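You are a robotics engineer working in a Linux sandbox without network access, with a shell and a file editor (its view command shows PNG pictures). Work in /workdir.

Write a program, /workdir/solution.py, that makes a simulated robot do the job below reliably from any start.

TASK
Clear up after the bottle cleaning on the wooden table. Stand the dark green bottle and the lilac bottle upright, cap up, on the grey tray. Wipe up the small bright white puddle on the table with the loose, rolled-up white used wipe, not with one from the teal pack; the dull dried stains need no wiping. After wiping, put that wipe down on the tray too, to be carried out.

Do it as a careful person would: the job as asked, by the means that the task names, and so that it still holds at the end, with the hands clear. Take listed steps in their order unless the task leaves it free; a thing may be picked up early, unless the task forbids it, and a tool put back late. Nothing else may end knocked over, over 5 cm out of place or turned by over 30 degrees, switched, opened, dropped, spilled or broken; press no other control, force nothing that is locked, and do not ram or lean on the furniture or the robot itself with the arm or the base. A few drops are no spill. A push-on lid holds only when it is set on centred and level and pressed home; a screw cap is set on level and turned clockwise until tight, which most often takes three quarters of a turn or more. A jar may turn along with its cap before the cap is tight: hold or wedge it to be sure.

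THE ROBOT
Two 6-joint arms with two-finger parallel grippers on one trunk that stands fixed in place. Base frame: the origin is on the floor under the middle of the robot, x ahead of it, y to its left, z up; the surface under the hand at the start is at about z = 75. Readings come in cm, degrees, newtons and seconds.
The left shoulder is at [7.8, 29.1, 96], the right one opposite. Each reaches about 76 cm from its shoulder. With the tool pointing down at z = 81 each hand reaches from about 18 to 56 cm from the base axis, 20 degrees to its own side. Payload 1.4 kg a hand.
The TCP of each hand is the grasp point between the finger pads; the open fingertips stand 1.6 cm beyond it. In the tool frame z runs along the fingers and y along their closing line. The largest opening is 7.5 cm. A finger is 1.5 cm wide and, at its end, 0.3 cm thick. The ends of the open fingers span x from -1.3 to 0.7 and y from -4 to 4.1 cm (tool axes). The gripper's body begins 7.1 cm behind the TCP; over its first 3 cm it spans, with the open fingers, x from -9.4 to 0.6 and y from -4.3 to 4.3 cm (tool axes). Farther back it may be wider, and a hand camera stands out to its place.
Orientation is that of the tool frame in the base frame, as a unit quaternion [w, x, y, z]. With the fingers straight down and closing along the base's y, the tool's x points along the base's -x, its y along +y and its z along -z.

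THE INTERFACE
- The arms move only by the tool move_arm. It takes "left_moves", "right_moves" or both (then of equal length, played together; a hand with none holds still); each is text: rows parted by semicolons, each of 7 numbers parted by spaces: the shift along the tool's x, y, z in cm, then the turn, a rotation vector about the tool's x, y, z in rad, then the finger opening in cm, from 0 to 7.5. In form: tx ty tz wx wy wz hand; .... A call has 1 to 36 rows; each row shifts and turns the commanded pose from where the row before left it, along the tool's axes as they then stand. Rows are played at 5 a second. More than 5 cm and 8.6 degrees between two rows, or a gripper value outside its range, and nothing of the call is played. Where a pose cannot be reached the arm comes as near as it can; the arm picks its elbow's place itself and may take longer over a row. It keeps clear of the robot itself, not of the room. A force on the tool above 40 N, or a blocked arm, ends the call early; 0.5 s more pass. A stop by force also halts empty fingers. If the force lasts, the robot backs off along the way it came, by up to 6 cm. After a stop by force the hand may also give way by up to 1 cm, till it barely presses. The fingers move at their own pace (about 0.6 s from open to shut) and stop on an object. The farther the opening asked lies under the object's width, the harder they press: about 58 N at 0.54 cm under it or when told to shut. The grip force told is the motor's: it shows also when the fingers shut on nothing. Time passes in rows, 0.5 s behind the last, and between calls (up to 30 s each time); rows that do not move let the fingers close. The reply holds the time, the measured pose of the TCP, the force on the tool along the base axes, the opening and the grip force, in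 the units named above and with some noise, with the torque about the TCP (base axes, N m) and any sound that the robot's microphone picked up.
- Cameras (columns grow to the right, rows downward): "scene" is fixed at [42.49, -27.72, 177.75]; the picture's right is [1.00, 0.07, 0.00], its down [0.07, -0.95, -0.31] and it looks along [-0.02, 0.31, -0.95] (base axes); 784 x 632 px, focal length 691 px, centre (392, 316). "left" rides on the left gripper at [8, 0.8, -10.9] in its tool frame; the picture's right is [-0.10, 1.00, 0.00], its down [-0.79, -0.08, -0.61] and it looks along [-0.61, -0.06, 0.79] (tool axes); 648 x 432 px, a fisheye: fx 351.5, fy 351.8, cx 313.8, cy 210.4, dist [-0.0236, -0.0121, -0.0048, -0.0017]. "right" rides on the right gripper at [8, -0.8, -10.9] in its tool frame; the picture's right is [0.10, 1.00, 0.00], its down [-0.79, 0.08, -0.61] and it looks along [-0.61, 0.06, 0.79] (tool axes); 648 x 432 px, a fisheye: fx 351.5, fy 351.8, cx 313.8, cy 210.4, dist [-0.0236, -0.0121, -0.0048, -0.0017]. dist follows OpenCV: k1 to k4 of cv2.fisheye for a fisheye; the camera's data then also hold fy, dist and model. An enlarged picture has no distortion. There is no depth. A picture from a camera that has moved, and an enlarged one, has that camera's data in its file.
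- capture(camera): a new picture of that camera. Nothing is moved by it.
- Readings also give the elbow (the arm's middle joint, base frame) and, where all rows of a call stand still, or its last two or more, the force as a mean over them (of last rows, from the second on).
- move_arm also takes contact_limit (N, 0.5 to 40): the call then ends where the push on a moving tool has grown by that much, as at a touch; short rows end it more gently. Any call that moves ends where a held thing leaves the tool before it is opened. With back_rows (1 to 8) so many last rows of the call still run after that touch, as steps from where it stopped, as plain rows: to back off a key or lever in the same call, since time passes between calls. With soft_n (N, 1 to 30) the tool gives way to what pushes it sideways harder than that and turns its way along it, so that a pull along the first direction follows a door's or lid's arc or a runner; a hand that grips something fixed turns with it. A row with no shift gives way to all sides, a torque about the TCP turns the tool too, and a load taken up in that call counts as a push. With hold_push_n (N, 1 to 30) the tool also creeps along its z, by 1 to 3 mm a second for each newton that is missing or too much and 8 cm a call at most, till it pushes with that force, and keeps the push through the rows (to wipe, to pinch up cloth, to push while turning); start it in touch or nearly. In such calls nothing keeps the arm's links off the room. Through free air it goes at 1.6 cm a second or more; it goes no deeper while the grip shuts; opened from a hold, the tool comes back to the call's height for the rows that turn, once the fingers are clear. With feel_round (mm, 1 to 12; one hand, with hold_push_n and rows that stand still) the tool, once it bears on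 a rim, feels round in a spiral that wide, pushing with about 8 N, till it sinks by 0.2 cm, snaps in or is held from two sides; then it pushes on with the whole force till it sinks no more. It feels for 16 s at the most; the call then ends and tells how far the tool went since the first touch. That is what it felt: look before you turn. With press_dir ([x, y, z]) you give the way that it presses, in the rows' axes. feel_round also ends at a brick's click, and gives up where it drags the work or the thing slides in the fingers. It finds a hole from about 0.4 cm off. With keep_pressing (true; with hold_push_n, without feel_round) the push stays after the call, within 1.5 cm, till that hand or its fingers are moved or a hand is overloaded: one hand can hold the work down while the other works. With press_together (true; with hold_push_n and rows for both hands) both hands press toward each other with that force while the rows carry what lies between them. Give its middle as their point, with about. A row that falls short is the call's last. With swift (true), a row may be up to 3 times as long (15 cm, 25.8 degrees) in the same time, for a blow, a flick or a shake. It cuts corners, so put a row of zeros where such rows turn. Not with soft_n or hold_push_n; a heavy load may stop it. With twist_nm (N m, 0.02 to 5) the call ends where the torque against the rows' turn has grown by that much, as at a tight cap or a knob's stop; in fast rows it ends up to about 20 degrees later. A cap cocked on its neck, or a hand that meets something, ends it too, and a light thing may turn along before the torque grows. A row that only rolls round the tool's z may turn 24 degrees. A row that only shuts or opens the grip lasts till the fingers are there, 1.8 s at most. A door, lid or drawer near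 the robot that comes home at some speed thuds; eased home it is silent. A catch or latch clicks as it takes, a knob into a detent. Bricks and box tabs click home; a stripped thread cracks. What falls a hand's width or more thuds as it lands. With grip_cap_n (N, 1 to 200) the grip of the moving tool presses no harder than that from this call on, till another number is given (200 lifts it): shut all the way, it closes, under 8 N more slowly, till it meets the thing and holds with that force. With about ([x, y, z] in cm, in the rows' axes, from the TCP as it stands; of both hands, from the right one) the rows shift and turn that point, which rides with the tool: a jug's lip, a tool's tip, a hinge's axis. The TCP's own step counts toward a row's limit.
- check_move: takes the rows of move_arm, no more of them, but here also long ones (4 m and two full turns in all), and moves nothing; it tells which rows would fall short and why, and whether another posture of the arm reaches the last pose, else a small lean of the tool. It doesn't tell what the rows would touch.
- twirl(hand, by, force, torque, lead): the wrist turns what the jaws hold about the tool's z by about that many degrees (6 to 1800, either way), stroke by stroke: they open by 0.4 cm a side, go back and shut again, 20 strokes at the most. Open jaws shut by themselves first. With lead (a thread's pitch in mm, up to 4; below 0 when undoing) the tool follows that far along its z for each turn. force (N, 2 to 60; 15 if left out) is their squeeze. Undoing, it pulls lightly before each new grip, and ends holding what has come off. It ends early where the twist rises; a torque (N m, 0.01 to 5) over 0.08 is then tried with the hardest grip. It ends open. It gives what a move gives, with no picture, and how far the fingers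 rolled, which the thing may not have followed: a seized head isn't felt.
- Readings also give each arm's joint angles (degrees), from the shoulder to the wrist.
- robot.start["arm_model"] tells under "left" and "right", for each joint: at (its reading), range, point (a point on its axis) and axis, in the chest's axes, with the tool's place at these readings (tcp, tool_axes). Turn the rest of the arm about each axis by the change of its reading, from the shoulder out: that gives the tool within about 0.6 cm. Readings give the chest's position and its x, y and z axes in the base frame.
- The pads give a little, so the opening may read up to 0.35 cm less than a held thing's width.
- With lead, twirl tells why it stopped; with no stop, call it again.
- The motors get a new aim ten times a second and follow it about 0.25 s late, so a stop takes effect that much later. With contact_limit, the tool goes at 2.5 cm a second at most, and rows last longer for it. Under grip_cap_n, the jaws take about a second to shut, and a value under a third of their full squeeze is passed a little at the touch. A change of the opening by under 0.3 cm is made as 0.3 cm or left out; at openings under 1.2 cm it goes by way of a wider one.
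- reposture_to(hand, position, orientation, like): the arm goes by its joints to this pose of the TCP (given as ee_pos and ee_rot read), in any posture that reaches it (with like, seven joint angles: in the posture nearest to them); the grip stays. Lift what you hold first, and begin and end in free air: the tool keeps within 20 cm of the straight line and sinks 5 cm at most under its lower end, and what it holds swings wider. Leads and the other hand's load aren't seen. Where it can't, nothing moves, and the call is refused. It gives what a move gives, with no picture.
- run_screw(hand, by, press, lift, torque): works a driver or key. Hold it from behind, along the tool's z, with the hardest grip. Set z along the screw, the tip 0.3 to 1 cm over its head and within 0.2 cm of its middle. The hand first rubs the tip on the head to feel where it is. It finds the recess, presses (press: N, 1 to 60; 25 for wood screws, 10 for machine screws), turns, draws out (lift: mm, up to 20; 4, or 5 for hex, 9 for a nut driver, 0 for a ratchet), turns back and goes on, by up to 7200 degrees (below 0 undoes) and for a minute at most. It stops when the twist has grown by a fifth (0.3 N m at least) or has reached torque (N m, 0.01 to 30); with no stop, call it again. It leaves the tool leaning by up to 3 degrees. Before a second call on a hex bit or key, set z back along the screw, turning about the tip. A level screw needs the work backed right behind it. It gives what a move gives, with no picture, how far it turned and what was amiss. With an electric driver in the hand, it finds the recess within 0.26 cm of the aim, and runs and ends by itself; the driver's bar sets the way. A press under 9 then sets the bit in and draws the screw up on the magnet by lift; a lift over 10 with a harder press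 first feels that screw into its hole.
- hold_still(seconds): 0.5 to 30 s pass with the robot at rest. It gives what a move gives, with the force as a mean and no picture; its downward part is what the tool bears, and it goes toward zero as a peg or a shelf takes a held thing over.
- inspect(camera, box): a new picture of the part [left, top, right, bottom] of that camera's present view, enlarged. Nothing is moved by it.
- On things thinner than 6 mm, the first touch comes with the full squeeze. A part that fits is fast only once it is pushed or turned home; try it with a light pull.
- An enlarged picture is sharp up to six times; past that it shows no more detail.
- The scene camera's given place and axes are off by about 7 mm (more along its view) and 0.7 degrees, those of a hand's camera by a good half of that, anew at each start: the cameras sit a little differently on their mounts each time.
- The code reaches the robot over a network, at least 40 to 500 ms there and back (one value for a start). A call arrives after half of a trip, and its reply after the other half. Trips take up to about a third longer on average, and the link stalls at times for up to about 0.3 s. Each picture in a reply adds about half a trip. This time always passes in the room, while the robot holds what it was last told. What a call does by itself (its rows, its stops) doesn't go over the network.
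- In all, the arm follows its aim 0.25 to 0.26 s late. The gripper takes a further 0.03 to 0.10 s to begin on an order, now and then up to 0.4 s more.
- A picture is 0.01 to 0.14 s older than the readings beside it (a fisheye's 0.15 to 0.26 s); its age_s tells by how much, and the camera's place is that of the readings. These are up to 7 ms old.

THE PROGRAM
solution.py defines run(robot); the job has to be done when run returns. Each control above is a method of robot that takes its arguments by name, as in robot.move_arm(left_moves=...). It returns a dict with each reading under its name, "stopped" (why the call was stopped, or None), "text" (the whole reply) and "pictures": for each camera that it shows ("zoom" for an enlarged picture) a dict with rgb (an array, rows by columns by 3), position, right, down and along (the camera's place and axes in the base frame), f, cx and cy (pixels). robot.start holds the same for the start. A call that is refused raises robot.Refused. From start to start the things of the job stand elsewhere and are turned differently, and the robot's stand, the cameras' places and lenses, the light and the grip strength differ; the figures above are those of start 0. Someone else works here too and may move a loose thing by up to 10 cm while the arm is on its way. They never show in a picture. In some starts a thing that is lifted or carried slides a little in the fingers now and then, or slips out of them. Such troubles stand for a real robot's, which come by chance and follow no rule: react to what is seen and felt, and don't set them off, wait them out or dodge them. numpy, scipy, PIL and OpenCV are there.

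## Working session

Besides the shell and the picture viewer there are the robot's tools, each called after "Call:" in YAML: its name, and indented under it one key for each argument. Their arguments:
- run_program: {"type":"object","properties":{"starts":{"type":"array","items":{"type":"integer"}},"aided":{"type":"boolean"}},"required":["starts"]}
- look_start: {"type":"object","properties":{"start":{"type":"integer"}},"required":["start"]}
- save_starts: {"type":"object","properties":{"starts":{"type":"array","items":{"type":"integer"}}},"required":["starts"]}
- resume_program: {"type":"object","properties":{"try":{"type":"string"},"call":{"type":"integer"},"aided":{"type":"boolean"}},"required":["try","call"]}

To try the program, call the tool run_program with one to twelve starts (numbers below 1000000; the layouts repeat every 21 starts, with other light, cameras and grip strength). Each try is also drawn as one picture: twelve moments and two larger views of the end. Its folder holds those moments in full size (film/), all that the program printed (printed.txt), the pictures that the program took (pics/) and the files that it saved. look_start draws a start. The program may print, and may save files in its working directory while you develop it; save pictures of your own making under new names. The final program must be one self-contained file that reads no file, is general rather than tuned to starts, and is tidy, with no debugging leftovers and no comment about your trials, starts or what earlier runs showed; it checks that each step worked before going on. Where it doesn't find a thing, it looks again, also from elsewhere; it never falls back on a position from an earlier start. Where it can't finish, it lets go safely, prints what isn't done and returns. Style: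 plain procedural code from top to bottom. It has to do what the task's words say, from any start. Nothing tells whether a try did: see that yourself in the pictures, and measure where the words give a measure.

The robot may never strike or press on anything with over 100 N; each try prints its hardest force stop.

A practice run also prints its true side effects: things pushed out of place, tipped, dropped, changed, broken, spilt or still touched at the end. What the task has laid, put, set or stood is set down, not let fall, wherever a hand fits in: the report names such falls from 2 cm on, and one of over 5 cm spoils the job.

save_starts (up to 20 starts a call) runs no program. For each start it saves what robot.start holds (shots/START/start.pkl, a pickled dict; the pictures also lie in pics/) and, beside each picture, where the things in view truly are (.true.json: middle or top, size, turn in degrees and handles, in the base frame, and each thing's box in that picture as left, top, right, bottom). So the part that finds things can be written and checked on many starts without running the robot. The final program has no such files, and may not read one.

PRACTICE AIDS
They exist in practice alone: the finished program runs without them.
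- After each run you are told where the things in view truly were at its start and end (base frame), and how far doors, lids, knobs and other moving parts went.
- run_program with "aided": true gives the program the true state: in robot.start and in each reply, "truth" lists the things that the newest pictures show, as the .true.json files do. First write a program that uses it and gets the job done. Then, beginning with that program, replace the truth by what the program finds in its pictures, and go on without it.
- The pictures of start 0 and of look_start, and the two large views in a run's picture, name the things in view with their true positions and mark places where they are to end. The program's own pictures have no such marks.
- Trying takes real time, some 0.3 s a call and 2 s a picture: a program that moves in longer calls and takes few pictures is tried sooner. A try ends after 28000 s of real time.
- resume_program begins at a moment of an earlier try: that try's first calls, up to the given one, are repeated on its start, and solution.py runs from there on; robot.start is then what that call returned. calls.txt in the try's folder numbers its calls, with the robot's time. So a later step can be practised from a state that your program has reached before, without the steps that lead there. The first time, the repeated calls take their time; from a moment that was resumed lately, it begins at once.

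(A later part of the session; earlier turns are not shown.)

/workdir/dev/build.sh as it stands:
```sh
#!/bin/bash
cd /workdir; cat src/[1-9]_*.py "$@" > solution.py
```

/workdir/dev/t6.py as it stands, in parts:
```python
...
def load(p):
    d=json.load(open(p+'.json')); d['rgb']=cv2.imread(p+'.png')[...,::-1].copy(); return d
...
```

```bash
cd /workdir && cat src/3_plan.py
```

```text
# ---------------------------------------------------------------- planning

def interpolate(hand, waypoints, pace):
    """Joint angles along the waypoints, close enough for the tool to go `pace` cm or less a step."""
    fine = [waypoints[0]]
    for start, end in zip(waypoints, waypoints[1:]):
        fine += list(np.linspace(start, end, 2 + int(np.abs(end - start).max() / 3))[1:])
    poses = [forward(hand, q)[0] for q in fine]
    steps = np.array([difference(*pair) for pair in zip(poses, poses[1:])])
    lengths = np.maximum(np.linalg.norm(steps[:, :3], axis=1) / pace,
                         np.linalg.norm(steps[:, 3:], axis=1) / min(7.0, 3.0 * pace))
    marks = np.concatenate([[0], np.cumsum(lengths + 1e-9)])
    wanted = np.linspace(0, marks[-1], 2 + int(marks[-1]))
    return np.array([np.interp(wanted, marks, column) for column in np.array(fine).T]).T


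def straight(arm, start, end):
    """Joint waypoints that take the tool along a straight line, or None if it leaves the arm's reach."""
    step = difference(start, end)
    count = 1 + int(max(np.linalg.norm(step[:3]) / 2, np.linalg.norm(step[3:]) / 5))
    waypoints = [joints_near(arm, nudged(start, step * (n + 1) / count)) for n in range(count)]
    return None if any(q is None for q in waypoints) else waypoints


def obstacles(world, without=None):
    """Search tree of the points of all things but one."""
    level = shifted_grid(TRAY_RIM)[::5, ::5]
    clouds = [world["clutter"], level[np.abs(depth_in_tray(world["tray"], level) - 0.6) < 0.8]]
    for name, bottle in world["bottles"].items():
        if name != without:
            clouds.append(apply(bottle, bottle_cloud(name)))
    if world["wipe"] and without != "wipe":
        clouds.append(world["wipe"]["places"] + 0.8 * Z)
    return cKDTree(np.vstack(clouds))


def bottle_load(name, grasp):
    """Spheres in the tool's frame that cover a held bottle."""
    points = apply(invert(grasp), bottle_cloud(name, 7)[::2])
    return np.column_stack([points, np.zeros(len(points))])


def wipe_load(tool):
    """Spheres in the tool's frame that cover the wipe, picked up with the tool at this pose."""
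    along = np.cross(tool[:3, 1], Z)
    points = np.outer(np.linspace(-4.5, 4.5, 5), along / np.linalg.norm(along)) - 0.6 * Z
    return np.column_stack([points @ tool[:3, :3], np.full(5, 1.4)])


def room(arm, things, q, opening, load=NO_LOAD):
    """The gap from the arm and its load to the nearest thing, and that down to the table."""
    spheres = arm_spheres(arm, q, opening, load)
    centres, radii = spheres[:, :3], spheres[:, 3]
    to_stand = np.linalg.norm(np.maximum(np.abs(apply(invert(arm["base"]), centres)) - STAND_CORNER, 0), axis=1)
    to_things = things.query(centres, distance_upper_bound=12)[0]
    return (np.minimum(to_things, to_stand) - radii).min(), (centres[:, 2] - radii).min() - TABLE


def strain(q):
    """Cost of a posture, which grows toward the ends of the joints' ranges."""
    return np.sum((2 * (q - JOINT_LOW) / (JOINT_HIGH - JOINT_LOW) - 1) ** 4)


def crowding(arm, things, tools, opening, least, load=NO_LOAD):
    """Cost of the tightest gap and joint reserve at these tool poses; infinite if either is too small."""
    gap, reserve = 6.0, 10.0
    for tool in tools:
        q = joints_for(arm, tool)
        if q is None:
            return np.inf
        gap = min(gap, room(arm, things, q, opening, load)[0])
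        reserve = min(reserve, *(q - JOINT_LOW), *(JOINT_HIGH - q), (q - JOINT_LOW)[2] / 2)
        if gap < least:
            return np.inf
    return (6 - gap) ** 2 / 8 + (10 - reserve) ** 2 / 80


def cheapest(candidates, further_cost):
    """(total cost, choice) for the best of the (cost, choice) pairs once a further cost is added."""
    best = (np.inf, None)
    for cost, choice in sorted(candidates, key=lambda candidate: candidate[0]):
        if cost >= best[0]:
            break
        best = min(best, (cost + further_cost(choice), choice), key=lambda candidate: candidate[0])
    return best


def backed(tool, distance=APPROACH):
    return tool @ pose(-distance * Z)


def lifted(arm, tool, height=4.5, slant=0.15):
    """The pose above this one and a little nearer to the shoulder."""
    inward = (shoulder(arm["hand"]) - tool[:3, 3]) * [1, 1, 0]
    return shifted(tool, height * (Z + slant * inward / np.linalg.norm(inward)))


def tip_height(tool, opening):
    """Height of the lowest point of the fingers."""
    fingers = hand_spheres(opening)[:22]
    return (apply(tool, fingers[:, :3])[:, 2] - fingers[:, 3]).min()


def route(arm, things, start, end, opening, load):
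    """Joint waypoints for the lowest way between two postures that keeps clear of everything, or None.

    A load goes high enough to clear the tray's rim even if it slides a little in the fingers.
    """
    def raised(q, angle):
        return np.clip(q + angle * np.array([0, -1.0, 0, 0.5, 0, 0]), JOINT_LOW - 2, JOINT_HIGH + 2)

    def tightest(qs):
        return np.min([room(arm, things, q, opening, load) for q in qs], 0)

    bows = [[raised(start + share * (end - start), 4 * share * (1 - share) * angle) for share in np.arange(1, 6) / 6]
            for angle in range(0, 13, 2)]
    angles = sorted(itertools.product((0, 5, 10, 16, 22, 28, 35), repeat=2), key=lambda pair: (max(pair), sum(pair)))
    arches = [[raised(start, first), raised(end, last)] for first, last in angles]
    home = np.r_[(start[0] + end[0]) / 2, HOME[1:5], (start[5] + end[5]) / 2]
    wanted = np.minimum([3.0, CARRY - 1 if len(load) else 2.5], tightest([start, end]) - 0.5)
    best, least_lack = None, max(wanted[0] - 0.8, 0.5)
    for way in bows + arches + [[first, home, last] for first, last in arches]:
        lack = max(wanted - tightest(interpolate(arm["hand"], [start, *way, end], 2.0)))
        if lack < 0:
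            return [*way, end]
        if lack < least_lack:
            best, least_lack = [*way, end], lack
    return best


def swing_to(arm, places):
    """How far the arm swings inward about its shoulder to point at places."""
    return -SIDE[arm["hand"]] * heading((places - shoulder(arm["hand"])).T)


def lookout(arm, target, aside):
    """A high posture in which the hand camera sees a place, swung aside by so many degrees."""
    swing = swing_to(arm, target) + aside

    def cost(q):
        seen = apply(invert(lens_pose(arm, q)), target)
        return abs(heading([seen[2], -seen[1]]) - 15) / 8 + abs(np.linalg.norm(seen) - 32) / 6

    postures = [np.array([np.clip(swing, JOINT_LOW[0], JOINT_HIGH[0]), *angles, 90.0, 0.0])
                for angles in itertools.product(range(-12, 49, 12), range(45, 106, 15), range(-5, 86, 10))]
    return min((q for q in postures if tip_height(tool_pose(arm, q), OPEN) > TABLE + 23), key=cost)


def tray_spots(tray, inset):
    """Places on the tray's floor, at least this far in from its edge."""
    xs, ys = (np.linspace(inset - half, half - inset, 1 + int((half - inset) / 1.3)) for half in TRAY_HALF)
    return apply(tray, [(x, y, TRAY_FLOOR) for x in xs for y in ys])


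def spot_costs(arm, world, name, spots):
    """Costs of places on the tray for a bottle.

    The corner nearest the arm is left to the wipe, and no bottle should have to be carried over the other.
    """
    corner = spots[np.linalg.norm(spots - shoulder(arm["hand"]), axis=1).argmin()]
    swings = swing_to(arm, spots)
    costs = (0.3 * np.maximum(9.5 - depth_in_tray(world["tray"], spots), 0)
             + 0.07 * np.maximum(17 - np.linalg.norm(spots - corner, axis=1), 0) ** 2)
    for other in world["bottles"].keys() - {name}:
        foot = world["bottles"][other][:3, 3]
        costs += 0.4 * np.maximum(13 - np.linalg.norm(spots - foot, axis=1), 0)
        if is_on_tray(world, other):
            costs += 0.15 * np.clip(swings - swing_to(arm, foot) + 12, 0, 15)
        else:
            costs += 0.1 * (swings.max() - swings)
    return costs


def plan_standing(arm, world, name, grasp, least):
    """(cost, tool pose) for standing a bottle on the tray."""
    things, load = obstacles(world, name), bottle_load(name, grasp)
    spots = tray_spots(world["tray"], 7.5)
    costs = spot_costs(arm, world, name, spots)
    candidates = []
    for yaw in range(0, 360, 15):
        upright = pose(rotation=turn(yaw * Z)) @ grasp
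        for spot, cost in zip(spots, costs):
            q = joints_for(arm, shifted(upright, spot))
            if q is not None:
                candidates.append((cost + strain(q), shifted(upright, spot)))

    def tightness(tool):
        hand = hand_spheres(OPEN)[4:]
        if (apply(tool, hand[:, :3])[:, 2] - hand[:, 3]).min() < TRAY_FLOOR + 1.5:
            return np.inf
        way_down = [tool, lifted(arm, tool, CARRY), shifted(tool, -2 * Z)]
        return (crowding(arm, things, way_down, OPEN, least / 2, load) / 2
                + crowding(arm, things, [tool, backed(tool, APPROACH / 2), backed(tool)], OPEN, least))

    return cheapest(candidates, tightness)


def grasp_pose(world, bottle, grasp):
    """Where the tool goes for a grasp; round a lying bottle the fingertips go right down."""
    tool = bottle @ grasp
    if is_standing(bottle):
        return tool
    floor = min(ground(world["tray"], tool[:3, 3]), TRAY_FLOOR)
    return shifted(tool, (max(floor + 0.2, apply(bottle, MIDDLE)[2] - 2.0) - tip_height(tool, OPEN)) * Z)


def squared(grasp):
    """A grasp after the closing fingers have centred the bottle and laid its axis between their faces."""
    closing = grasp[:3, 1] * [1, 1, 0]
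    closing /= np.linalg.norm(closing)
    return pose(grasp[:3, 3] - (grasp[:3, 3] @ closing) * closing,
                turn(np.degrees(np.cross(grasp[:3, 1], closing))) @ grasp[:3, :3])


def way_in(arm, bottle, tool):
    """The pose from which the hand takes a last look at a bottle, and the one from which it goes straight in."""
    if is_standing(bottle):
        return backed(tool), backed(tool, APPROACH / 2)
    return lifted(arm, backed(tool, 5.5), 5.0, 0.6), backed(tool, 5.5)


def repeats(tool, tried):
    """How many of the tool poses tried before are much like this one."""
    steps = [difference(tool, other) for other in tried]
    return sum(np.linalg.norm(step[:3]) < 4 and np.linalg.norm(step[3:]) < 14 for step in steps)


def stations(arm, world, bottle, grasp):
    """The tool's pose at a grasp, and those on its way to the bottle and away with it."""
    tool = grasp_pose(world, bottle, grasp)
    return [tool, *way_in(arm, bottle, tool), lifted(arm, tool, CARRY)]


def is_still_possible(arm, world, name, grasp):
    """Whether a planned grasp can be carried out on a bottle that has turned out to be a little elsewhere."""
    things = obstacles(world, name)
    tool, *others = stations(arm, world, world["bottles"][name], grasp)
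    qs = [joints_for(arm, tool)] + [joints_near(arm, other) for other in others]
    return all(q is not None and room(arm, things, q, OPEN)[0] > 0 for q in qs)


def grasp_options(arm, world, name, least, lying_leans, most_roll):
    """(cost, tool pose in the bottle's frame) for grasps across a bottle's width that keep this gap to other things."""
    bottle, things, surface = world["bottles"][name], obstacles(world, name), bottle_cloud(name)
    leans = STANDING_LEANS if is_standing(bottle) else lying_leans
    rolls = (0,) if is_standing(bottle) else range(-most_roll, most_roll + 1, 3)
    options = []
    for spin, lean, hold in itertools.product((0, 180), leans, BOTTLES[name]["holds"]):
        candidates = []
        for roll in rolls:
            grasp = pose(hold * Z, turn((spin + roll) * Z) @ turn((180 - lean) * Y))
            tool = grasp_pose(world, bottle, grasp)
            in_hand = apply(invert(tool) @ bottle, surface)
            under_palm = in_hand[(in_hand[:, 0] > -10.5) & (in_hand[:, 0] < 1.5), 2]
            q = joints_for(arm, tool)
            if q is not None and tool[2, 2] < -0.3 and under_palm.min() > -5.0:
                cost = (roll / 8) ** 2 + 0.35 * abs(hold - 8) + 0.8 * repeats(tool, arm["tried"])
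                candidates.append((strain(q) + cost, grasp))
        options.append(cheapest(candidates, lambda grasp: crowding(
            arm, things, stations(arm, world, bottle, grasp), OPEN, least)))
    return options


def plan_bottle_grasp(arm, world, name, least, lying_leans):
    """The tool's pose in the bottle's frame for a grasp with which the bottle can be stood on the tray, or None."""
    bottle = world["bottles"][name]
    return cheapest(grasp_options(arm, world, name, least, lying_leans, 15), lambda grasp: plan_standing(
        arm, world, name, invert(bottle) @ grasp_pose(world, bottle, grasp), least)[0])[1]


def handy_places(arm, world, name):
    """Poses on the free table in which a lying bottle can be taken so as to be stood up, the roomiest first."""
    things, places = obstacles(world, name), []
    for radius, swing in itertools.product((36, 42, 48), range(-35, 26, 10)):
        middle = shoulder(arm["hand"]) + radius * turn(swing * Z)[:, 0]
        place = resting(name, world["tray"], False, *middle[:2], swing + 80)
        points = apply(place, bottle_cloud(name))
        gap = things.query(points)[0].min()
        if world["puddle"]:
            gap = min(gap, cKDTree(world["puddle"]["places"]).query(points)[0].min())
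        if gap > 3.5:
            places.append((gap, place))
    for _, place in sorted(places, key=lambda entry: -entry[0]):
        trial = dict(world, bottles={**world["bottles"], name: place})
        if plan_bottle_grasp(arm, trial, name, *GRASP_DEMANDS[1]) is not None:
            yield place


def plan_shift(arm, world, name):
    """A grasp from above for a bottle that lies awkwardly and a handier place for it, or None."""
    bottle, things = world["bottles"][name], obstacles(world, name)
    options = [option for option in grasp_options(arm, world, name, 0.5, SHIFTING_LEANS, 21) if option[0] < np.inf]
    if is_standing(bottle) or not options:
        return None
    for place in handy_places(arm, world, name):
        def tightness(grasp):
            tool = grasp_pose(world, place, grasp)
            return crowding(arm, things, [tool, lifted(arm, tool, CARRY), backed(tool, 7.0)], OPEN, 1.0)

        grasp = cheapest(options, tightness)[1]
        if grasp is not None:
            return grasp, place
    return None


def plan_bottle_move(arm, world, names):
    """The bottle that the hand can best get at, the grasp, and a place to lay it first if it can't be stood at once."""
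    for (least, leans), name in itertools.product(GRASP_DEMANDS, names):
        grasp = plan_bottle_grasp(arm, world, name, least, leans)
        if grasp is not None:
            return name, grasp, None
    for name in names:
        shift = plan_shift(arm, world, name)
        if shift:
            return name, *shift
    return None


def wipe_grasp_pose(world, wipe, grasp):
    """Where the tool goes to pinch the wipe, with the fingertips a little above what it lies on."""
    tool = pose(wipe["middle"], turn(wipe["yaw"] * Z)) @ grasp
    floor = ground(world["tray"], wipe["middle"])
    return shifted(tool, (floor + TIP_LIFT - tip_height(tool, WIPE_OPENING)) * Z)


def plan_wipe_grasp(arm, world):
    """The tool's pose in the wipe's frame for a pinch across the roll, or None."""
    things = obstacles(world, "wipe")
    candidates = []
    for spin, skew, pitch, roll, along in itertools.product(
            (0, 180), (0, -15, 15, -30, 30), (0, -12, 12, -25, 25, 38), (0, -12, 12), (0, -1.5, 1.5)):
        grasp = pose(along * X, turn((spin + skew) * Z) @ turn(roll * X) @ turn((180 - pitch) * Y))
        tool = wipe_grasp_pose(world, world["wipe"], grasp)
        q = joints_for(arm, tool)
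        if q is not None:
            cost = abs(skew) / 15 + abs(pitch) / 12 + abs(roll) / 5 + abs(along) / 2 + 0.8 * repeats(tool, arm["tried"])
            candidates.append((strain(q) + cost, grasp))

    def tightness(grasp):
        tool = wipe_grasp_pose(world, world["wipe"], grasp)
        return crowding(arm, things, [tool, backed(tool), lifted(arm, tool)], WIPE_OPENING, 0.6)

    return cheapest(candidates, tightness)[1]


def plan_wiping(arm, world, held, middle):
    """The tool's pose for wiping round a place, tilted as it was when it pinched the wipe, or None."""
    things = obstacles(world, "wipe")
    candidates = []
    for yaw in range(0, 360, 15):
        tool = pose([*middle[:2], 0], turn(yaw * Z) @ held[:3, :3])
        tool = shifted(tool, (TABLE + TIP_LIFT - tip_height(tool, 0.5)) * Z)
        q = joints_for(arm, tool)
        if q is not None:
            candidates.append((strain(q), tool))
    return cheapest(candidates, lambda tool: crowding(
        arm, things, strokes(tool, 0.75), 0.5, -1.0, arm["load"]))[1]


def strokes(tool, size):
    """Tool poses at the ends of side-to-side strokes in several lanes."""
    along = np.cross(tool[:3, 1], Z)
    along /= np.linalg.norm(along)
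    corners = [(0, 1), (0, -1), (1, -1), (1, 1), (-1, 1), (-1, -1), (0, -1), (0, 1)]
    return [shifted(tool, size * (1.6 * lane * along + 5.5 * end * np.cross(Z, along))) for lane, end in corners]


def plan_aside(arm, world, q, middle):
    """The posture swung outward until the scene camera sees all round a place, or the parked one if there is none."""
    things, scene = obstacles(world), world["scene"]
    for swing in np.arange(q[0], JOINT_LOW[0], -4.0):
        aside = np.r_[swing, q[1:]]
        spheres = arm_spheres(arm, aside, 0.5, arm["load"])
        hidden = on_plane(scene, project(scene, spheres[:, :3]), TABLE)
        in_sight = (np.linalg.norm(hidden - middle, axis=1) - 1.5 * spheres[:, 3]).min() > 14.0
        if in_sight and room(arm, things, aside, 0.5, arm["load"])[0] > 3.0:
            return aside
    return PARKED


def plan_laying(arm, world, held):
    """The tool's pose for laying the wipe on the tray, or None."""
    things, spots = obstacles(world, "wipe"), tray_spots(world["tray"], 6.5)
    along = np.cross(held[:3, 1], Z)
    along /= np.linalg.norm(along)
    for pitches in ((0,), (-25, 25), (-45, 45)):
        candidates = []
        for yaw, roll, pitch in itertools.product(range(0, 360, 20), (0, -15, 15, -30, 30, -42, 42), pitches):
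            tilt = turn(roll * along) @ turn(pitch * np.cross(Z, along))
            turned = pose(rotation=turn(yaw * Z) @ tilt @ held[:3, :3])
            turned = shifted(turned, (TIP_LIFT - tip_height(turned, 0.5)) * Z)
            ends = np.outer([-5.5, 5.5], turn(yaw * Z) @ along)
            depths = depth_in_tray(world["tray"], spots[:, None] + ends).min(1)
            for spot, depth in zip(spots[depths > 4], depths[depths > 4]):
                q = joints_for(arm, shifted(turned, spot))
                if q is not None:
                    candidates.append((strain(q) + (roll / 22) ** 2 + 0.4 * max(7 - depth, 0), shifted(turned, spot)))
        tool = cheapest(candidates, lambda tool: crowding(
            arm, things, [tool, lifted(arm, tool, CARRY), backed(tool, 7), shifted(tool, -Z)], WIPE_OPENING, 1.0))[1]
        if tool is not None:
            return tool
    return None
```

```bash
cd /workdir && cat src/4_act.py
```

```text
# ------------------------------------------------------------------ motion

def command(job, control, **arguments):
    """Call a control of the robot and keep its readings."""
    job["reading"] = {**job["reading"], **getattr(job["robot"], control)(**arguments)}
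    return job["reading"]


def joints_now(job, arm):
    return read_joints(job["reading"], arm["hand"])


def tool_now(job, arm):
    return tool_pose(arm, joints_now(job, arm))


def opening_now(job, arm):
    return job["reading"][arm["hand"] + "_gripper_width"]


def play(job, arm, waypoints, pace, **options):
    """Move through joint waypoints at so many cm a row. Returns why it stopped early, or None."""
    hand = arm["hand"]
    poses = [forward(hand, q)[0] for q in interpolate(hand, [joints_now(job, arm), *waypoints], pace)]
    rows = []
    for before, after in zip(poses, poses[1:]):
        step = invert(before) @ after
        rows.append(" ".join(f"{value:.4f}" for value in (*step[:3, 3], *np.radians(turn_of(step)), arm["grip"])))
    for first in range(0, len(rows), 36):
        reply = command(job, "move_arm", **{hand + "_moves": ";".join(rows[first:first + 36])}, **options)
        if len(arm["load"]) and opening_now(job, arm) < arm["least_width"]:
            arm["load"] = NO_LOAD
            raise Trouble("what the hand held has slipped out")
        if reply["stopped"]:
            return reply["stopped"]
    return None


def slide(job, arm, goal, pace=1.5, **options):
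    """Move the tool along a straight line. Returns why it stopped early, or None."""
    waypoints = straight(arm, tool_now(job, arm), goal)
    if waypoints is None:
        raise Trouble("a move is out of reach")
    return play(job, arm, waypoints, pace, **options)


def settle(job, arm, goal, tolerance=0.15):
    """Take out what the soft joints leave between the tool and its goal."""
    for attempt in range(6):
        error = difference(tool_now(job, arm), goal)
        if np.linalg.norm(error[:3]) < tolerance and np.linalg.norm(error[3:]) < 8 * tolerance:
            break
        if attempt >= 3 and np.linalg.norm(error[:3]) > 1.3:
            raise Trouble("the hand is held back")
        slide(job, arm, nudged(tool_now(job, arm), 0.8 * error))


def creep(job, arm, start, end, **options):
    """Follow a straight line closely, in short legs that each make up for the error of the last."""
    step = difference(start, end)
    legs = 1 + int(np.linalg.norm(step[:3]) / 2.5)
    for leg in range(1, legs + 1):
        goal = nudged(start, step * leg / legs)
        if all(slide(job, arm, goal, 1.0, **options) for _ in range(3)):
            raise Trouble("the hand has met something")
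        settle(job, arm, goal, 0.4)


def touch_down(job, arm, lowest):
    """Lower the tool until it rests on something, at most to the given height, and take the push off again."""
    rows = ";".join([f"0 0 0 0 0 0 {arm['grip']:.2f}"] * 4)
    heights = [tool_now(job, arm)[2, 3]]
    while len(heights) < 3 or heights[-3] - heights[-1] > 0.3:
        if heights[-1] < lowest:
            return
        command(job, "move_arm", **{arm["hand"] + "_moves": rows},
                hold_push_n=2, press_dir=downward(tool_now(job, arm)))
        heights.append(tool_now(job, arm)[2, 3])
    for _ in range(5):
        slide(job, arm, shifted(tool_now(job, arm), 0.4 * Z))
        if tool_now(job, arm)[2, 3] > heights[-1] + 0.08:
            break


def downward(tool):
    return (-tool[2, :3]).round(3).tolist()


def travel(job, arm, things, goal):
    """Go to a posture by a way that keeps clear of the things."""
    for _ in range(2):
        way = route(arm, things, joints_now(job, arm), goal, opening_now(job, arm), arm["load"])
        if way is None:
            raise Trouble("there is no free way")
        if not play(job, arm, way, 2.5 if len(arm["load"]) else 3.5):
            return
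    raise Trouble("the arm is stopped on its way")


def travel_to(job, arm, things, tool):
    q = joints_near(arm, tool)
    if q is None:
        raise Trouble("a place is out of reach")
    travel(job, arm, things, q)
    settle(job, arm, tool, 0.3)


def park(job, arm):
    """Take the arm out of the scene camera's view of the table."""
    if job["world"]:
        travel(job, arm, obstacles(job["world"]), PARKED)


def set_grip(job, arm, opening, force=200):
    arm["grip"] = opening
    rows = ";".join([f"0 0 0 0 0 0 {opening:.2f}"] * 3)
    command(job, "move_arm", **{arm["hand"] + "_moves": rows}, grip_cap_n=force)


def release(job, arm, opening):
    """Open the fingers, at first only a little so that the thing finds its footing between them."""
    arm["load"] = NO_LOAD
    set_grip(job, arm, min(opening_now(job, arm) + 0.6, opening))
    set_grip(job, arm, opening)


def let_go(job, arm):
    """After a trouble: put down what the hand still holds, open it and draw it back and up."""
    if len(arm["load"]):
        touch_down(job, arm, TABLE)
    if arm["grip"] < OPEN:
        release(job, arm, OPEN)
    for way_out in (backed, lambda tool, distance: lifted(arm, tool, distance)):
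        tool = tool_now(job, arm)
        goals = [way_out(tool, distance) for distance in (APPROACH, 7.0, 4.0)]
        goals = [goal for goal in goals if straight(arm, tool, goal)]
        if goals and tip_height(tool, OPEN) < TABLE + 19:
            slide(job, arm, goals[0], 1.0)


# ----------------------------------------------------------------- looking

def look(job, arm):
    """A picture of the hand camera at rest."""
    command(job, "hold_still", seconds=0.5)
    picture = job["robot"].capture(camera=arm["hand"])["pictures"][arm["hand"]]
    return hand_picture(picture, arm, joints_now(job, arm), opening_now(job, arm))


def look_from_above(job):
    spheres = np.vstack([arm_spheres(arm, joints_now(job, arm), opening_now(job, arm)) for arm in job["arms"].values()])
    return scene_picture(job["robot"].capture(camera="scene")["pictures"]["scene"], spheres)


def calibrate(job, arm):
    """Park the arms, then look at the wood from several postures and fit the working arm to what it sees."""
    for each in job["arms"].values():
        play(job, each, [PARKED], 4.0)
    reference = grain(look_from_above(job))
    pictures = []
    for q in LOOKOUTS:
        play(job, arm, [q], 4.0)
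        pictures.append(look(job, arm))
        found = register(reference, pictures[-1])
        if found:
            arm["sightings"].append((joints_now(job, arm), *found))
            fit_arm(arm)
        if len(arm["sightings"]) >= 7:
            break
    play(job, arm, [PARKED], 4.0)
    if len(arm["sightings"]) < 3:
        raise Trouble("the hand camera can't be matched with the scene camera")
    fit_fingers(arm, pictures)
    return True


def search(job, arm, world, find, first_places=()):
    """Look for a thing from above, then with the hand camera from several sides. Returns it, or None."""
    found = find(world["scene"])
    places = [*first_places, *SEARCH_PLACES]
    for place, aside in zip(places, itertools.cycle((12, -12))):
        if found is not None:
            break
        travel(job, arm, obstacles(world), lookout(arm, place, aside))
        found = find(look(job, arm))
    return found


def survey(job, arm):
    """Find everything afresh, with the arm out of the picture."""
    known = job["world"]["bottles"] if job["world"] else {}
    park(job, arm)
    scene = look_from_above(job)
    tray = find_tray(scene)
    if tray is None:
        play(job, arm, [HOME, lookout(arm, SEARCH_PLACES[-1], 0)], 3.5)
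        tray = find_tray(look(job, arm))
        play(job, arm, [HOME, PARKED], 3.5)
    if tray is None:
        raise Trouble("the tray is not found")
    world = {"scene": scene, "tray": tray, "bottles": {}, "wipe": None, "clutter": find_clutter(scene, tray, {}, [])}
    for name in BOTTLES:
        def find(picture):
            if picture is not scene:
                return find_bottle([picture, scene], name, tray)
            return follow_bottle(scene, name, tray, known[name]) if name in known else find_bottle([scene], name, tray)

        bottle = search(job, arm, world, find, [apply(known[name], MIDDLE)] * 2 if name in known else [])
        if bottle is not None:
            world["bottles"][name] = bottle
    world["wipe"] = find_wipe(scene, tray, world["bottles"])
    world["puddle"] = job["puddle"] = job["puddle"] or find_puddle(scene, tray, world["bottles"])
    flat_things = [world[thing] for thing in ("wipe", "puddle") if world[thing]]
    world["clutter"] = find_clutter(scene, tray, world["bottles"], flat_things)
    job["world"] = world
    return world


def keep_up(world, picture):
    """Follow the tray and the bottles if a picture from above shows that they were moved. Tells whether any was."""
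    layer = tray_layer(picture)
    tray = refit_tray(picture, layer, world["tray"])
    moved = (tray_fill(picture, layer, tray) > tray_fill(picture, layer, world["tray"]) + 0.05
             and np.abs(depth_in_tray(tray, apply(world["tray"], tray_outline(0, 0)))).max() > 2.0)
    if moved:
        world["tray"] = tray
    for name, bottle in world["bottles"].items():
        if is_gone(close_up(picture, apply(bottle, MIDDLE), name, world["tray"]), name, bottle):
            found = find_bottle([picture], name, world["tray"])
            if found is not None:
                world["bottles"][name], moved = found, True
    return moved


# ----------------------------------------------------------------- bottles

def last_look(job, arm, world, name):
    """The pose of a bottle as seen from close by, just before it is taken."""
    bottle, tray = world["bottles"][name], world["tray"]
    pictures = [look(job, arm), world["scene"], look_from_above(job)]
    close, earlier, above = (close_up(picture, apply(bottle, MIDDLE), name, tray) for picture in pictures)
    seen = refit_bottle([close], name, tray, bottle)
    if keep_up(world, pictures[2]):
        raise Trouble("something has been moved")
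    if (is_gone(above, name, bottle) or not is_filled(close, name, seen)
            or np.linalg.norm(apply(seen, MIDDLE) - apply(bottle, MIDDLE)) > 2.0):
        raise Trouble(f"the {name} bottle is no longer where it was")
    return refit_bottle([close, earlier], name, tray, seen)


def approach_bottle(job, arm, world, names):
    """Bring the hand before one of the bottles. Returns a move that is still possible after a last look at it."""
    for _ in range(3):
        move = plan_bottle_move(arm, world, names)
        if move is None:
            break
        name, grasp, _ = move
        job["tries"][name] += 1
        tool = grasp_pose(world, world["bottles"][name], grasp)
        arm["tried"].append(tool)
        travel_to(job, arm, obstacles(world), way_in(arm, world["bottles"][name], tool)[0])
        world["bottles"][name] = last_look(job, arm, world, name)
        if is_still_possible(arm, world, name, grasp):
            return move
    for name in names:
        job["tries"][name] += 1
    raise Trouble("no grasp is found for the " + " or ".join(names) + " bottle")


def pick_bottle(job, arm, world, name, grasp):
    """Grasp and lift a bottle. Returns the tool's pose in the bottle's frame, and the look of its label."""
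    bottle = world["bottles"][name]
    tool = grasp_pose(world, bottle, grasp)
    far, near = way_in(arm, bottle, tool)
    settle(job, arm, far, 0.3)
    creep(job, arm, far, near, contact_limit=TOUCH)
    if is_standing(bottle):
        creep(job, arm, near, tool, contact_limit=TOUCH)
        settle(job, arm, tool)
    else:
        creep(job, arm, near, shifted(tool, 1.0 * Z), contact_limit=TOUCH)
        touch_down(job, arm, tool[2, 3] - 1.2)
        if tool_now(job, arm)[2, 3] > tool[2, 3] + 1.0:
            raise Trouble(f"a finger has come down on the {name} bottle")
    set_grip(job, arm, 0.0)
    if not 4.8 < opening_now(job, arm) < 6.7:
        raise Trouble(f"the {name} bottle is not well between the fingers")
    picture = look(job, arm)
    grasp = squared(invert(bottle) @ tool_now(job, arm))
    label = unwrap(picture, markings(picture), skin(name), tool_now(job, arm) @ invert(grasp))
    arm["load"], arm["least_width"] = bottle_load(name, grasp), 2.5
    del world["bottles"][name]
    slide(job, arm, lifted(arm, tool_now(job, arm), CARRY), 1.0)
    return grasp, label


def stand_bottle(job, arm, world, name, grasp, label):
    """Carry the held bottle to the tray and let go of it once it is seen to stand upright there."""
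    place, resting_there = None, False
    for _ in range(9):
        pictures = [look(job, arm), look_from_above(job)]
        grasp = fit_held(pictures, name, world["tray"], tool_now(job, arm), grasp, label)
        arm["load"] = bottle_load(name, grasp)
        bottle = tool_now(job, arm) @ invert(grasp)
        height = apply(bottle, bottle_points(name))[:, 2].min() - TABLE
        if resting_there and angle_between(bottle[:3, 2], Z) < 4.5 and height < 1.5:
            world["bottles"][name] = bottle
            release(job, arm, OPEN)
            creep(job, arm, tool_now(job, arm), backed(tool_now(job, arm)))
            return
        moved = keep_up(world, pictures[1])
        if moved or place is None or crowding(arm, obstacles(world), [place @ grasp], OPEN, 0.3) == np.inf:
            tool = plan_standing(arm, world, name, grasp, 1.0)[1]
            if tool is None:
                raise Trouble(f"there is no place for the {name} bottle on the tray")
            if height < CARRY - 1:
                slide(job, arm, lifted(arm, tool_now(job, arm), CARRY - height), 1.0)
            travel_to(job, arm, obstacles(world), lifted(arm, tool, CARRY))
            place, resting_there = tool @ invert(grasp), False
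        else:
            tool = place @ grasp
            if height < 2.5:
                slide(job, arm, lifted(arm, tool_now(job, arm), 3.0), 1.0)
            slide(job, arm, shifted(tool, 2.3 * Z), 1.0)
            settle(job, arm, shifted(tool, 1.8 * Z), 0.4)
            touch_down(job, arm, tool[2, 3] - 0.8)
            resting_there = True
    raise Trouble(f"the {name} bottle can't be stood upright")


def shift_bottle(job, arm, world, name, grasp, place):
    """Lay the held bottle down at another place."""
    tool = grasp_pose(world, place, grasp)
    travel_to(job, arm, obstacles(world), lifted(arm, tool, CARRY))
    slide(job, arm, shifted(tool, 3.5 * Z), 1.0)
    touch_down(job, arm, tool[2, 3] - 1.5)
    world["bottles"][name] = place
    release(job, arm, OPEN)
    creep(job, arm, tool_now(job, arm), backed(tool_now(job, arm), 7.0))


def move_a_bottle(job, arm, world, names):
    """Stand one of the bottles on the tray, or, if that can't be done at once, lay it in a handier way."""
    name, grasp, place = approach_bottle(job, arm, world, names)
    held, label = pick_bottle(job, arm, world, name, grasp)
    if place is None:
        stand_bottle(job, arm, world, name, held, label)
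    else:
        shift_bottle(job, arm, world, name, grasp, place)


# -------------------------------------------------------------------- wipe

def pick_wipe(job, arm, world):
    """Pinch the wipe across its roll and lift it. Returns the tool's pose at the pinch."""
    grasp = plan_wipe_grasp(arm, world)
    if grasp is None:
        raise Trouble("no grasp is found for the wipe")
    planned = world["wipe"]
    arm["tried"].append(wipe_grasp_pose(world, planned, grasp))
    travel_to(job, arm, obstacles(world), backed(wipe_grasp_pose(world, planned, grasp)))
    wipe = find_wipe(look(job, arm), world["tray"], world["bottles"])
    if wipe is None or np.linalg.norm(wipe["middle"] - planned["middle"]) > 2.0:
        raise Trouble("the wipe is no longer where it was")
    wipe["yaw"] = planned["yaw"] + (wipe["yaw"] - planned["yaw"] + 90) % 180 - 90
    tool = wipe_grasp_pose(world, wipe, grasp)
    set_grip(job, arm, WIPE_OPENING)
    creep(job, arm, backed(tool), shifted(tool, 0.5 * Z), contact_limit=TOUCH)
    touch_down(job, arm, tool[2, 3] - 2.0)
    settle(job, arm, shifted(tool_now(job, arm), (TIP_LIFT - 0.1) * Z))
    set_grip(job, arm, 0.0, WIPE_GRIP)
    if opening_now(job, arm) < 0.2:
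        raise Trouble("the wipe is not between the fingers")
    held = tool_now(job, arm)
    arm["load"], arm["least_width"], world["wipe"] = wipe_load(held), 0.15, None
    slide(job, arm, lifted(arm, held), 1.0)
    return held


def rub(job, arm, world, held, middle, rounds):
    """Wipe to and fro over a place with a light push."""
    things = obstacles(world)
    tool = plan_wiping(arm, world, held, middle)
    if tool is None:
        raise Trouble("the puddle is out of reach")
    corners = []
    for choices in zip(*(strokes(tool, size) for size in (1.0, 0.85, 0.7, 0.5))):
        free = [corner for corner in choices if crowding(arm, things, [corner], 0.5, 0.3, arm["load"]) < np.inf]
        corners.append(free[0] if free else choices[-1])
    travel_to(job, arm, things, lifted(arm, corners[0]))
    slide(job, arm, corners[0], 1.0)
    for _ in range(rounds):
        level = (tool_now(job, arm)[2, 3] - tool[2, 3]) * Z
        legs = [straight(arm, shifted(a, level), shifted(b, level)) for a, b in zip(corners, corners[1:])]
        if None in legs:
            raise Trouble("a stroke is out of reach")
        play(job, arm, sum(legs, []), 1.3, hold_push_n=WIPING_PUSH, press_dir=downward(tool))
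        slide(job, arm, shifted(corners[0], 1.5 * Z), 1.0)
        slide(job, arm, corners[0], 1.0)
    slide(job, arm, lifted(arm, tool_now(job, arm), CARRY))


def wipe_puddle(job, arm, world, held):
    """Wipe until the wood round the puddle looks clean, or until more wiping seems of no use."""
    puddle = world["puddle"]["middle"]
    middle, rounds = puddle, 4
    while not job["done"]["puddle"] and job["tries"]["puddle"] < TRIES:
        job["tries"]["puddle"] += 1
        rub(job, arm, world, held, middle, rounds)
        travel(job, arm, obstacles(world), plan_aside(arm, world, joints_now(job, arm), puddle))
        world["scene"] = look_from_above(job)
        keep_up(world, world["scene"])
        smears = search(job, arm, world, lambda picture: find_smears(
            picture, world["tray"], world["bottles"], puddle), [puddle] * 2)
        if smears is None:
            return
        job["done"]["puddle"] = len(smears) * CELL ** 2 < 0.15
        if not job["done"]["puddle"]:
            middle, rounds = smears[np.linalg.norm(smears - smears.mean(0), axis=1).argmin()], 2


def lay_wipe(job, arm, world, held):
    """Carry the wipe to the tray and let go of it on the tray's floor."""
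    for _ in range(3):
        tool = plan_laying(arm, world, held)
        if tool is None:
            raise Trouble("there is no place for the wipe on the tray")
        travel_to(job, arm, obstacles(world), lifted(arm, tool, CARRY))
        if not keep_up(world, look_from_above(job)):
            break
    else:
        raise Trouble("the things on the tray don't stay put")
    slide(job, arm, shifted(tool, 1.0 * Z), 1.0)
    touch_down(job, arm, tool[2, 3] - 2.0)
    release(job, arm, WIPE_OPENING)
    slide(job, arm, backed(tool_now(job, arm), 7.0), 0.8)
    set_grip(job, arm, OPEN)


def use_wipe(job, arm, world):
    """Wipe up the puddle, unless that is done, and lay the wipe on the tray."""
    job["tries"]["wipe"] += 1
    if world["puddle"] is None:
        world["puddle"] = job["puddle"] = search(
            job, arm, world, lambda picture: find_puddle(picture, world["tray"], world["bottles"]))
    for thing in ("puddle", "wipe"):
        if world[thing] is None:
            job["tries"]["wipe"] += 1
            raise Trouble(f"the {thing} is not found")
    held = pick_wipe(job, arm, world)
    wipe_puddle(job, arm, world, held)
    lay_wipe(job, arm, world, held)


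# ----------------------------------------------------------------- the job

def work_on(job, arm):
    """Survey the table and do the next step that is open. Returns False once there is none left to try."""
    world = survey(job, arm)
    for name in BOTTLES:
        job["done"][name] = is_on_tray(world, name)
        job["tries"][name] += 2 * (name not in world["bottles"])
    names = [name for name in BOTTLES if not job["done"][name] and job["tries"][name] < TRIES]
    if any(name in world["bottles"] for name in names):
        move_a_bottle(job, arm, world, [name for name in names if name in world["bottles"]])
    if names:
        return True
    world["wipe"] = search(job, arm, world, lambda picture: find_wipe(picture, world["tray"], world["bottles"]))
    job["done"]["wipe"] = bool(world["wipe"]) and depth_in_tray(world["tray"], world["wipe"]["places"]).min() > 1.0
    wiping_is_over = job["done"]["puddle"] or job["tries"]["puddle"] >= TRIES
    if wiping_is_over and job["done"]["wipe"] or job["tries"]["wipe"] >= TRIES:
        return False
    use_wipe(job, arm, world)
    return True


def attempt(job, arm, step):
    """What a step returns, or None after a trouble, which is printed."""
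    try:
        return step(job, arm)
    except (Trouble, job["robot"].Refused) as trouble:
        print("Trouble:", trouble)
        return None


def run(robot):
    job = {"robot": robot, "reading": dict(robot.start), "arms": {hand: new_arm(robot.start, hand) for hand in SIDE},
           "world": None, "puddle": None, "tries": dict.fromkeys(LACKS, 0), "done": dict.fromkeys(LACKS, False)}
    arm = job["arms"]["left"]
    if attempt(job, arm, calibrate) or attempt(job, arm, calibrate):
        for _ in range(3 * TRIES + 2):
            more = attempt(job, arm, work_on)
            if more is None:
                attempt(job, arm, let_go)
            elif not more:
                break
        attempt(job, arm, park)
    lacks = [lack for part, lack in LACKS.items() if not job["done"][part]]
    print("Not done: " + "; ".join(lacks) + "." if lacks else "The job is done.")
```

```bash
cd /workdir && dev/build.sh && cat dev/lib.py && cat > dev/t32.py <<'EOF'
import pickle,glob,numpy as np,os
rows=[]
for d in sorted(os.listdir('shots'),key=lambda s:int(s) if s.isdigit() else -1):
    if not d.isdigit(): continue
    st=pickle.load(open(f'shots/{d}/start.pkl','rb')); p=st['pictures']['scene']
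    rows.append((int(d),*p['position'],*p['along'],p['f']))
rows=np.array(rows)
med=np.median(rows[:,1:4],0); print(med, len(rows))
for r in rows:
    if np.linalg.norm(r[1:4]-med)>35: print(int(r[0]),int(r[0])%21,np.round(r[1:4]),np.round(r[4:7],2),round(r[7]))
EOF
python dev/t32.py; (time python dev/t22.py 200 300) 2>&1 | tail -30
```

```text
import sys,pickle,glob,json,os
from PIL import Image
src=''.join(open(f).read() for f in sorted(glob.glob('/workdir/src/[1-9]_*.py'))); exec(src)
np.set_printoptions(suppress=True,precision=2,linewidth=200)
def raw(run,name):
    p=json.load(open(f'{run}/pics/{name}.json')); p['rgb']=np.array(Image.open(f'{run}/pics/{name}.png').convert('RGB')); return p
def get_arm(run): return pickle.load(open(glob.glob(f'{run}/*_arm.pkl')[0],'rb'))
def hand_pic(run,n,opening=7.5):
    arm=get_arm(run); p=raw(run,'%03d_left'%n)
    q=backward('left',given_pose(p)@invert(arm['mount']))
    return hand_picture(p,arm,q,opening),tool_pose(arm,q)
def world_of(run,n): return pickle.load(open('%s/%02d_world.pkl'%(run,n),'rb'))
def draw(view,name,bottle,img=None,col=(0,255,0)):
    img=np.ascontiguousarray(view['rgb'][...,::-1]) if img is None else img
    for pts in bottle_shapes(name):
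        m=silhouette(view,apply(bottle,pts)); cs,_=cv2.findContours(m,cv2.RETR_EXTERNAL,cv2.CHAIN_APPROX_NONE); cv2.drawContours(img,cs,-1,col,1)
    return img
def grey3(a,lo=-1,hi=1): return np.repeat(np.clip((a.astype(float)-lo)/(hi-lo)*255,0,255).astype(np.uint8)[...,None],3,-1)
[ 60.66  -13.575 178.7  ] 200
5 5 [ 52. -32. 217.] [-0.1   0.3  -0.95] 844
8 8 [ 54.   8. 216.] [-0.1 -0.  -1. ] 868
9 9 [ 81. -67. 147.] [-0.35  0.69 -0.63] 834
15 15 [ 92.   6. 209.] [-0.37  0.05 -0.93] 868
16 16 [ 47.  32. 181.] [-0.06 -0.1  -0.99] 604
20 20 [ 65.   9. 214.] [-0.15 -0.02 -0.99] 852
25 4 [ 34.  -8. 217.] [ 0.03  0.05 -1.  ] 781
27 6 [ 82. -13. 210.] [-0.33  0.12 -0.94] 868
30 9 [ 34.  23. 180.] [ 0.16 -0.23 -0.96] 808
36 15 [ 68. -21. 212.] [-0.23  0.24 -0.94] 868
43 1 [ 59. -15. 214.] [-0.1   0.22 -0.97] 868
50 8 [149.  22. 156.] [-0.82 -0.12 -0.56] 868
59 17 [ 70. -35. 205.] [-0.22  0.37 -0.9 ] 868
60 18 [ 80.  -6. 210.] [-0.31  0.11 -0.94] 868
61 19 [ 23.  -6. 214.] [ 0.17  0.2  -0.97] 868
63 0 [ 60. -14. 215.] [-0.15  0.18 -0.97] 868
67 4 [ 51.  35. 181.] [-0.12 -0.32 -0.94] 665
71 8 [ 70. -22. 211.] [-0.28  0.24 -0.93] 868
79 16 [ 55.  41. 179.] [-0.15 -0.19 -0.97] 630
82 19 [ 89.  -3. 208.] [-0.37  0.12 -0.92] 868
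90 6 [ 72.  -5. 214.] [-0.24  0.05 -0.97] 868
98 14 [ 84. -21. 207.] [-0.35  0.28 -0.9 ] 868
205 16 [ 20.  -8. 179.] [ 0.24  0.21 -0.95] 818
217 7 [ 53. -15. 214.] [-0.06  0.19 -0.98] 868
226 16 [ 58.  28. 181.] [-0.16 -0.13 -0.98] 682
229 19 [ 28.   9. 181.] [ 0.13  0.1  -0.99] 664
232 1 [ 63. -53. 157.] [-0.22  0.62 -0.75] 778
233 2 [ 71.  -9. 213.] [-0.25  0.09 -0.96] 868
236 5 [ 94. -59. 147.] [-0.54  0.61 -0.59] 725
238 7 [ 77. -25. 208.] [-0.3   0.27 -0.91] 868
243 12 [ 64.  -5. 215.] [-0.2   0.07 -0.98] 868
244 13 [ 55.   1. 213.] [-0.12  0.06 -0.99] 868
247 16 [ 77.  14. 214.] [-0.31  0.06 -0.95] 868
252 0 [ 68. -36. 209.] [-0.19  0.32 -0.93] 868
258 6 [ 79. -11. 212.] [-0.33  0.11 -0.94] 868
261 9 [ 89. -16. 207.] [-0.36  0.16 -0.92] 868
262 10 [ 32.  13. 180.] [ 0.07 -0.04 -1.  ] 863
264 12 [ 73. -25. 209.] [-0.26  0.24 -0.94] 868
266 14 [ 64. -38. 207.] [-0.16  0.39 -0.91] 868
271 19 [ 66.   2. 216.] [-0.2   0.08 -0.98] 868
272 20 [ 68. -35. 208.] [-0.2   0.33 -0.92] 868
276 3 [ 53. -37. 207.] [-0.07  0.38 -0.92] 868
279 6 [ 42.  20. 216.] [ 0.01 -0.11 -0.99] 868
280 7 [ 89. -61. 135.] [-0.48  0.7  -0.52] 722
289 16 [ 58.  22. 182.] [-0.23 -0.07 -0.97] 786
299 5 [ 44. -17. 217.] [-0.02  0.09 -1.  ] 868
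205 lilac BAD [3.54 6.21] 0 False
217 lilac NONE [42.4 31.9 82.3] visible 0
221 lilac NONE [43.  30.7 82.3] visible 0
235 no tray
237 lilac NONE [39.2 34.5 82.3] visible 0
253 lilac BAD [-0.86  6.03] 0 False
259 green BAD [-0.84 -3.55] 0.06696545849871427 False
259 lilac BAD [-0.9  -3.81] 0 True
262 lilac NONE [46.4 33.6 82.3] visible 1
279 lilac NONE [39.2 34.5 82.3] visible 1
299 lilac NONE [40.9 20.8 82.3] visible 0
done 68s

real	1m8.156s
user	1m7.608s
sys	0m0.884s
```

```bash
cd /workdir && cat dev/t12.py; cat dev/t31.py; cat dev/sum.py; nproc
```

```text
import sys,time,json,pickle; sys.path.insert(0,'.')
from solution import *
np.set_printoptions(suppress=True,precision=0,linewidth=200)
def world_of(s):
    st=pickle.load(open(f'shots/{s}/start.pkl','rb'))
    sph=np.vstack([arm_spheres(new_arm(st,h),read_joints(st,h),7.5) for h in SIDE])
    pic=scene_picture(st['pictures']['scene'],sph)
    T={}
    for c in ('left','right','scene'):
        T.update({t['name']:t for t in json.load(open(f'shots/{s}/pics/000_{c}.true.json'))['things']})
    t=T['bottle tray']; tray=pose([*t['centre'][:2],0],turn(t['yaw']*Z))
    g=T['dark green bottle']; l=T['lilac bottle']; w=T['used wet wipe']
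    bottles={'green':resting('green',tray,False,*g['centre'][:2],g['yaw']-90),'lilac':resting('lilac',tray,True,*l['centre'][:2],l['yaw']-90)}
    yaw=g['yaw']-186; mid=np.array([*w['centre'][:2],76.2])
    wipe=dict(middle=mid,yaw=yaw,places=mid+np.array([[a,b,0] for a in range(-5,6) for b in (-1.3,0,1.3)])@turn(yaw*Z).T)
    C=find_clutter(pic,find_tray(pic),bottles,[]); 
    C=C[(np.linalg.norm(C[:,:2],axis=1)>68)&(np.linalg.norm(C[:,:2]-l['centre'][:2],axis=1)>8)&(np.linalg.norm(C[:,:2]-g['centre'][:2],axis=1)>12)]
    return new_arm(st,'left'),dict(tray=tray,bottles=bottles,wipe=wipe,clutter=C,puddle=None),mid+turn((yaw+20)*Z)@[3.5,-10.2,-1.2]
def desc(G): return 'h%.1f lean%.0f'%(G[2,3],np.degrees(np.arctan2(-G[2,0],-G[2,2])))
def lift(way,q0,q1): return None if way is None else (len(way),int(q0[1]-way[0][1]),int(q1[1]-way[-2][1]))
if __name__=='__main__':
  for s in map(int,sys.argv[1:]) if len(sys.argv)>1 else range(21):
    arm,W,pud=world_of(s); names=['green','lilac']; t0=time.time(); print('--',s,W['tray'][:2,3])
    while names:
        for (least,leans),n in itertools.product(GRASP_DEMANDS,names):
            G=plan_bottle_grasp(arm,W,n,least,leans)
            if G is not None: break
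        else: print('NO GRASP',names); break
        names.remove(n); B=W['bottles'][n]; T=grasp_pose(W,B,G); H=invert(B)@T
        c,P=plan_standing(arm,W,n,H,1.0); q0=joints_for(arm,lifted(arm,T)); q1=joints_for(arm,lifted(arm,P))
        qp=joints_for(arm,way_in(arm,B,T)[0])
        r0=lift(route(arm,obstacles(W),PARKED,qp,7.5,NO_LOAD),PARKED,qp)
        r1=lift(route(arm,obstacles(W,n),q0,q1,6,bottle_load(n,H)),q0,q1)
        gap=room(arm,obstacles(W,n),joints_for(arm,T),7.5)[0]
        W['bottles'][n]=P@invert(H)
        print(' ',n,least,desc(G),'roll%.0f'%np.degrees(np.arcsin(T[2,1])),joints_for(arm,T),'gap%.1f'%gap,'->',W['bottles'][n][:2,3],joints_for(arm,P),'%.1f'%c,r0,r1)
    G=plan_wipe_grasp(arm,W); T=wipe_grasp_pose(W,W['wipe'],G); arm['load']=wipe_load(T); P=plan_wiping(arm,W,T,pud); L=plan_laying(arm,W,T)
    print('  wipe',joints_for(arm,T),'tilt%.0f'%angle_between(T[:3,2],-Z),joints_for(arm,P),L[:2,3],joints_for(arm,L),'tilt%.0f'%angle_between(L[:3,2],-Z),'%.0fs'%(time.time()-t0))
# clutter overlay for saved worlds of runs: args run dirs (world index 1)
exec(open('/workdir/dev/lib.py').read())
tiles=[]
for d in sys.argv[1:]:
    W=pickle.load(open(sorted(glob.glob(d+'/*world.pkl'))[1],'rb')); sc=W['scene']
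    C=find_clutter(sc,W['tray'],W['bottles'],[W[k] for k in ('wipe','puddle') if W.get(k)])
    img=sc['rgb'][...,::-1].copy()
    for u,v in project(sc,C): cv2.circle(img,(int(u),int(v)),1,(0,0,255),-1)
    tiles.append(cv2.resize(img,(520,420))); print(d,len(W['clutter']),len(C))
while len(tiles)%3: tiles.append(0*tiles[0])
cv2.imwrite('/workdir/dev/t.png',np.vstack([np.hstack(tiles[i:i+3]) for i in range(0,len(tiles),3)]))
# summary of a batch: troubles + before/after crop round the puddle from the first and last parked scene picture
exec(open('/workdir/dev/lib.py').read())
tiles=[]
for run in sorted(glob.glob('/workdir/runs/%s_start*'%sys.argv[1]),key=lambda r:int(r.split('start')[-1])):
    fs=sorted(glob.glob(run+'/pics/*_scene.png'))
    first,last=[dict(p,pose=given_pose(p),clear=np.ones(p['rgb'].shape[:2],np.uint8)) for p in (raw(run,os.path.basename(f)[:-4]) for f in (fs[1],fs[-1]))]
    tray=find_tray(first); b={n:find_bottle([first],n,tray) for n in BOTTLES}; b={n:v for n,v in b.items() if v is not None}
    P=find_puddle(first,tray,b); m=P['middle'] if P else np.array([35,12,75.])
    o=np.arange(-12,12,0.1); area=np.dstack([*np.meshgrid(m[0]+o,m[1]-o),np.full((len(o),)*2,TABLE)])
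    t=np.vstack([sample(p,p['rgb'],area)[...,::-1] for p in (first,last)][(0 if len(sys.argv)>2 else 1):]).copy(); cv2.putText(t,run.split('start')[-1],(3,16),0,0.5,(255,255,0),1)
    tiles.append(t)
    if os.path.exists(run+'/log.txt'):
        L=open(run+'/log.txt').read().split('\n')
        print(run.split('/')[-1],[l.strip()[3:60] for l in L if '!!' in l],'stops',sum('stopped' in l for l in L),'smears',[l.split()[2] for l in L if 'find_smears' in l])
while len(tiles)%6: tiles.append(0*tiles[0])
cv2.imwrite('/workdir/dev/t.png',np.vstack([np.hstack(tiles[i:i+6]) for i in range(0,len(tiles),6)]))
2
```

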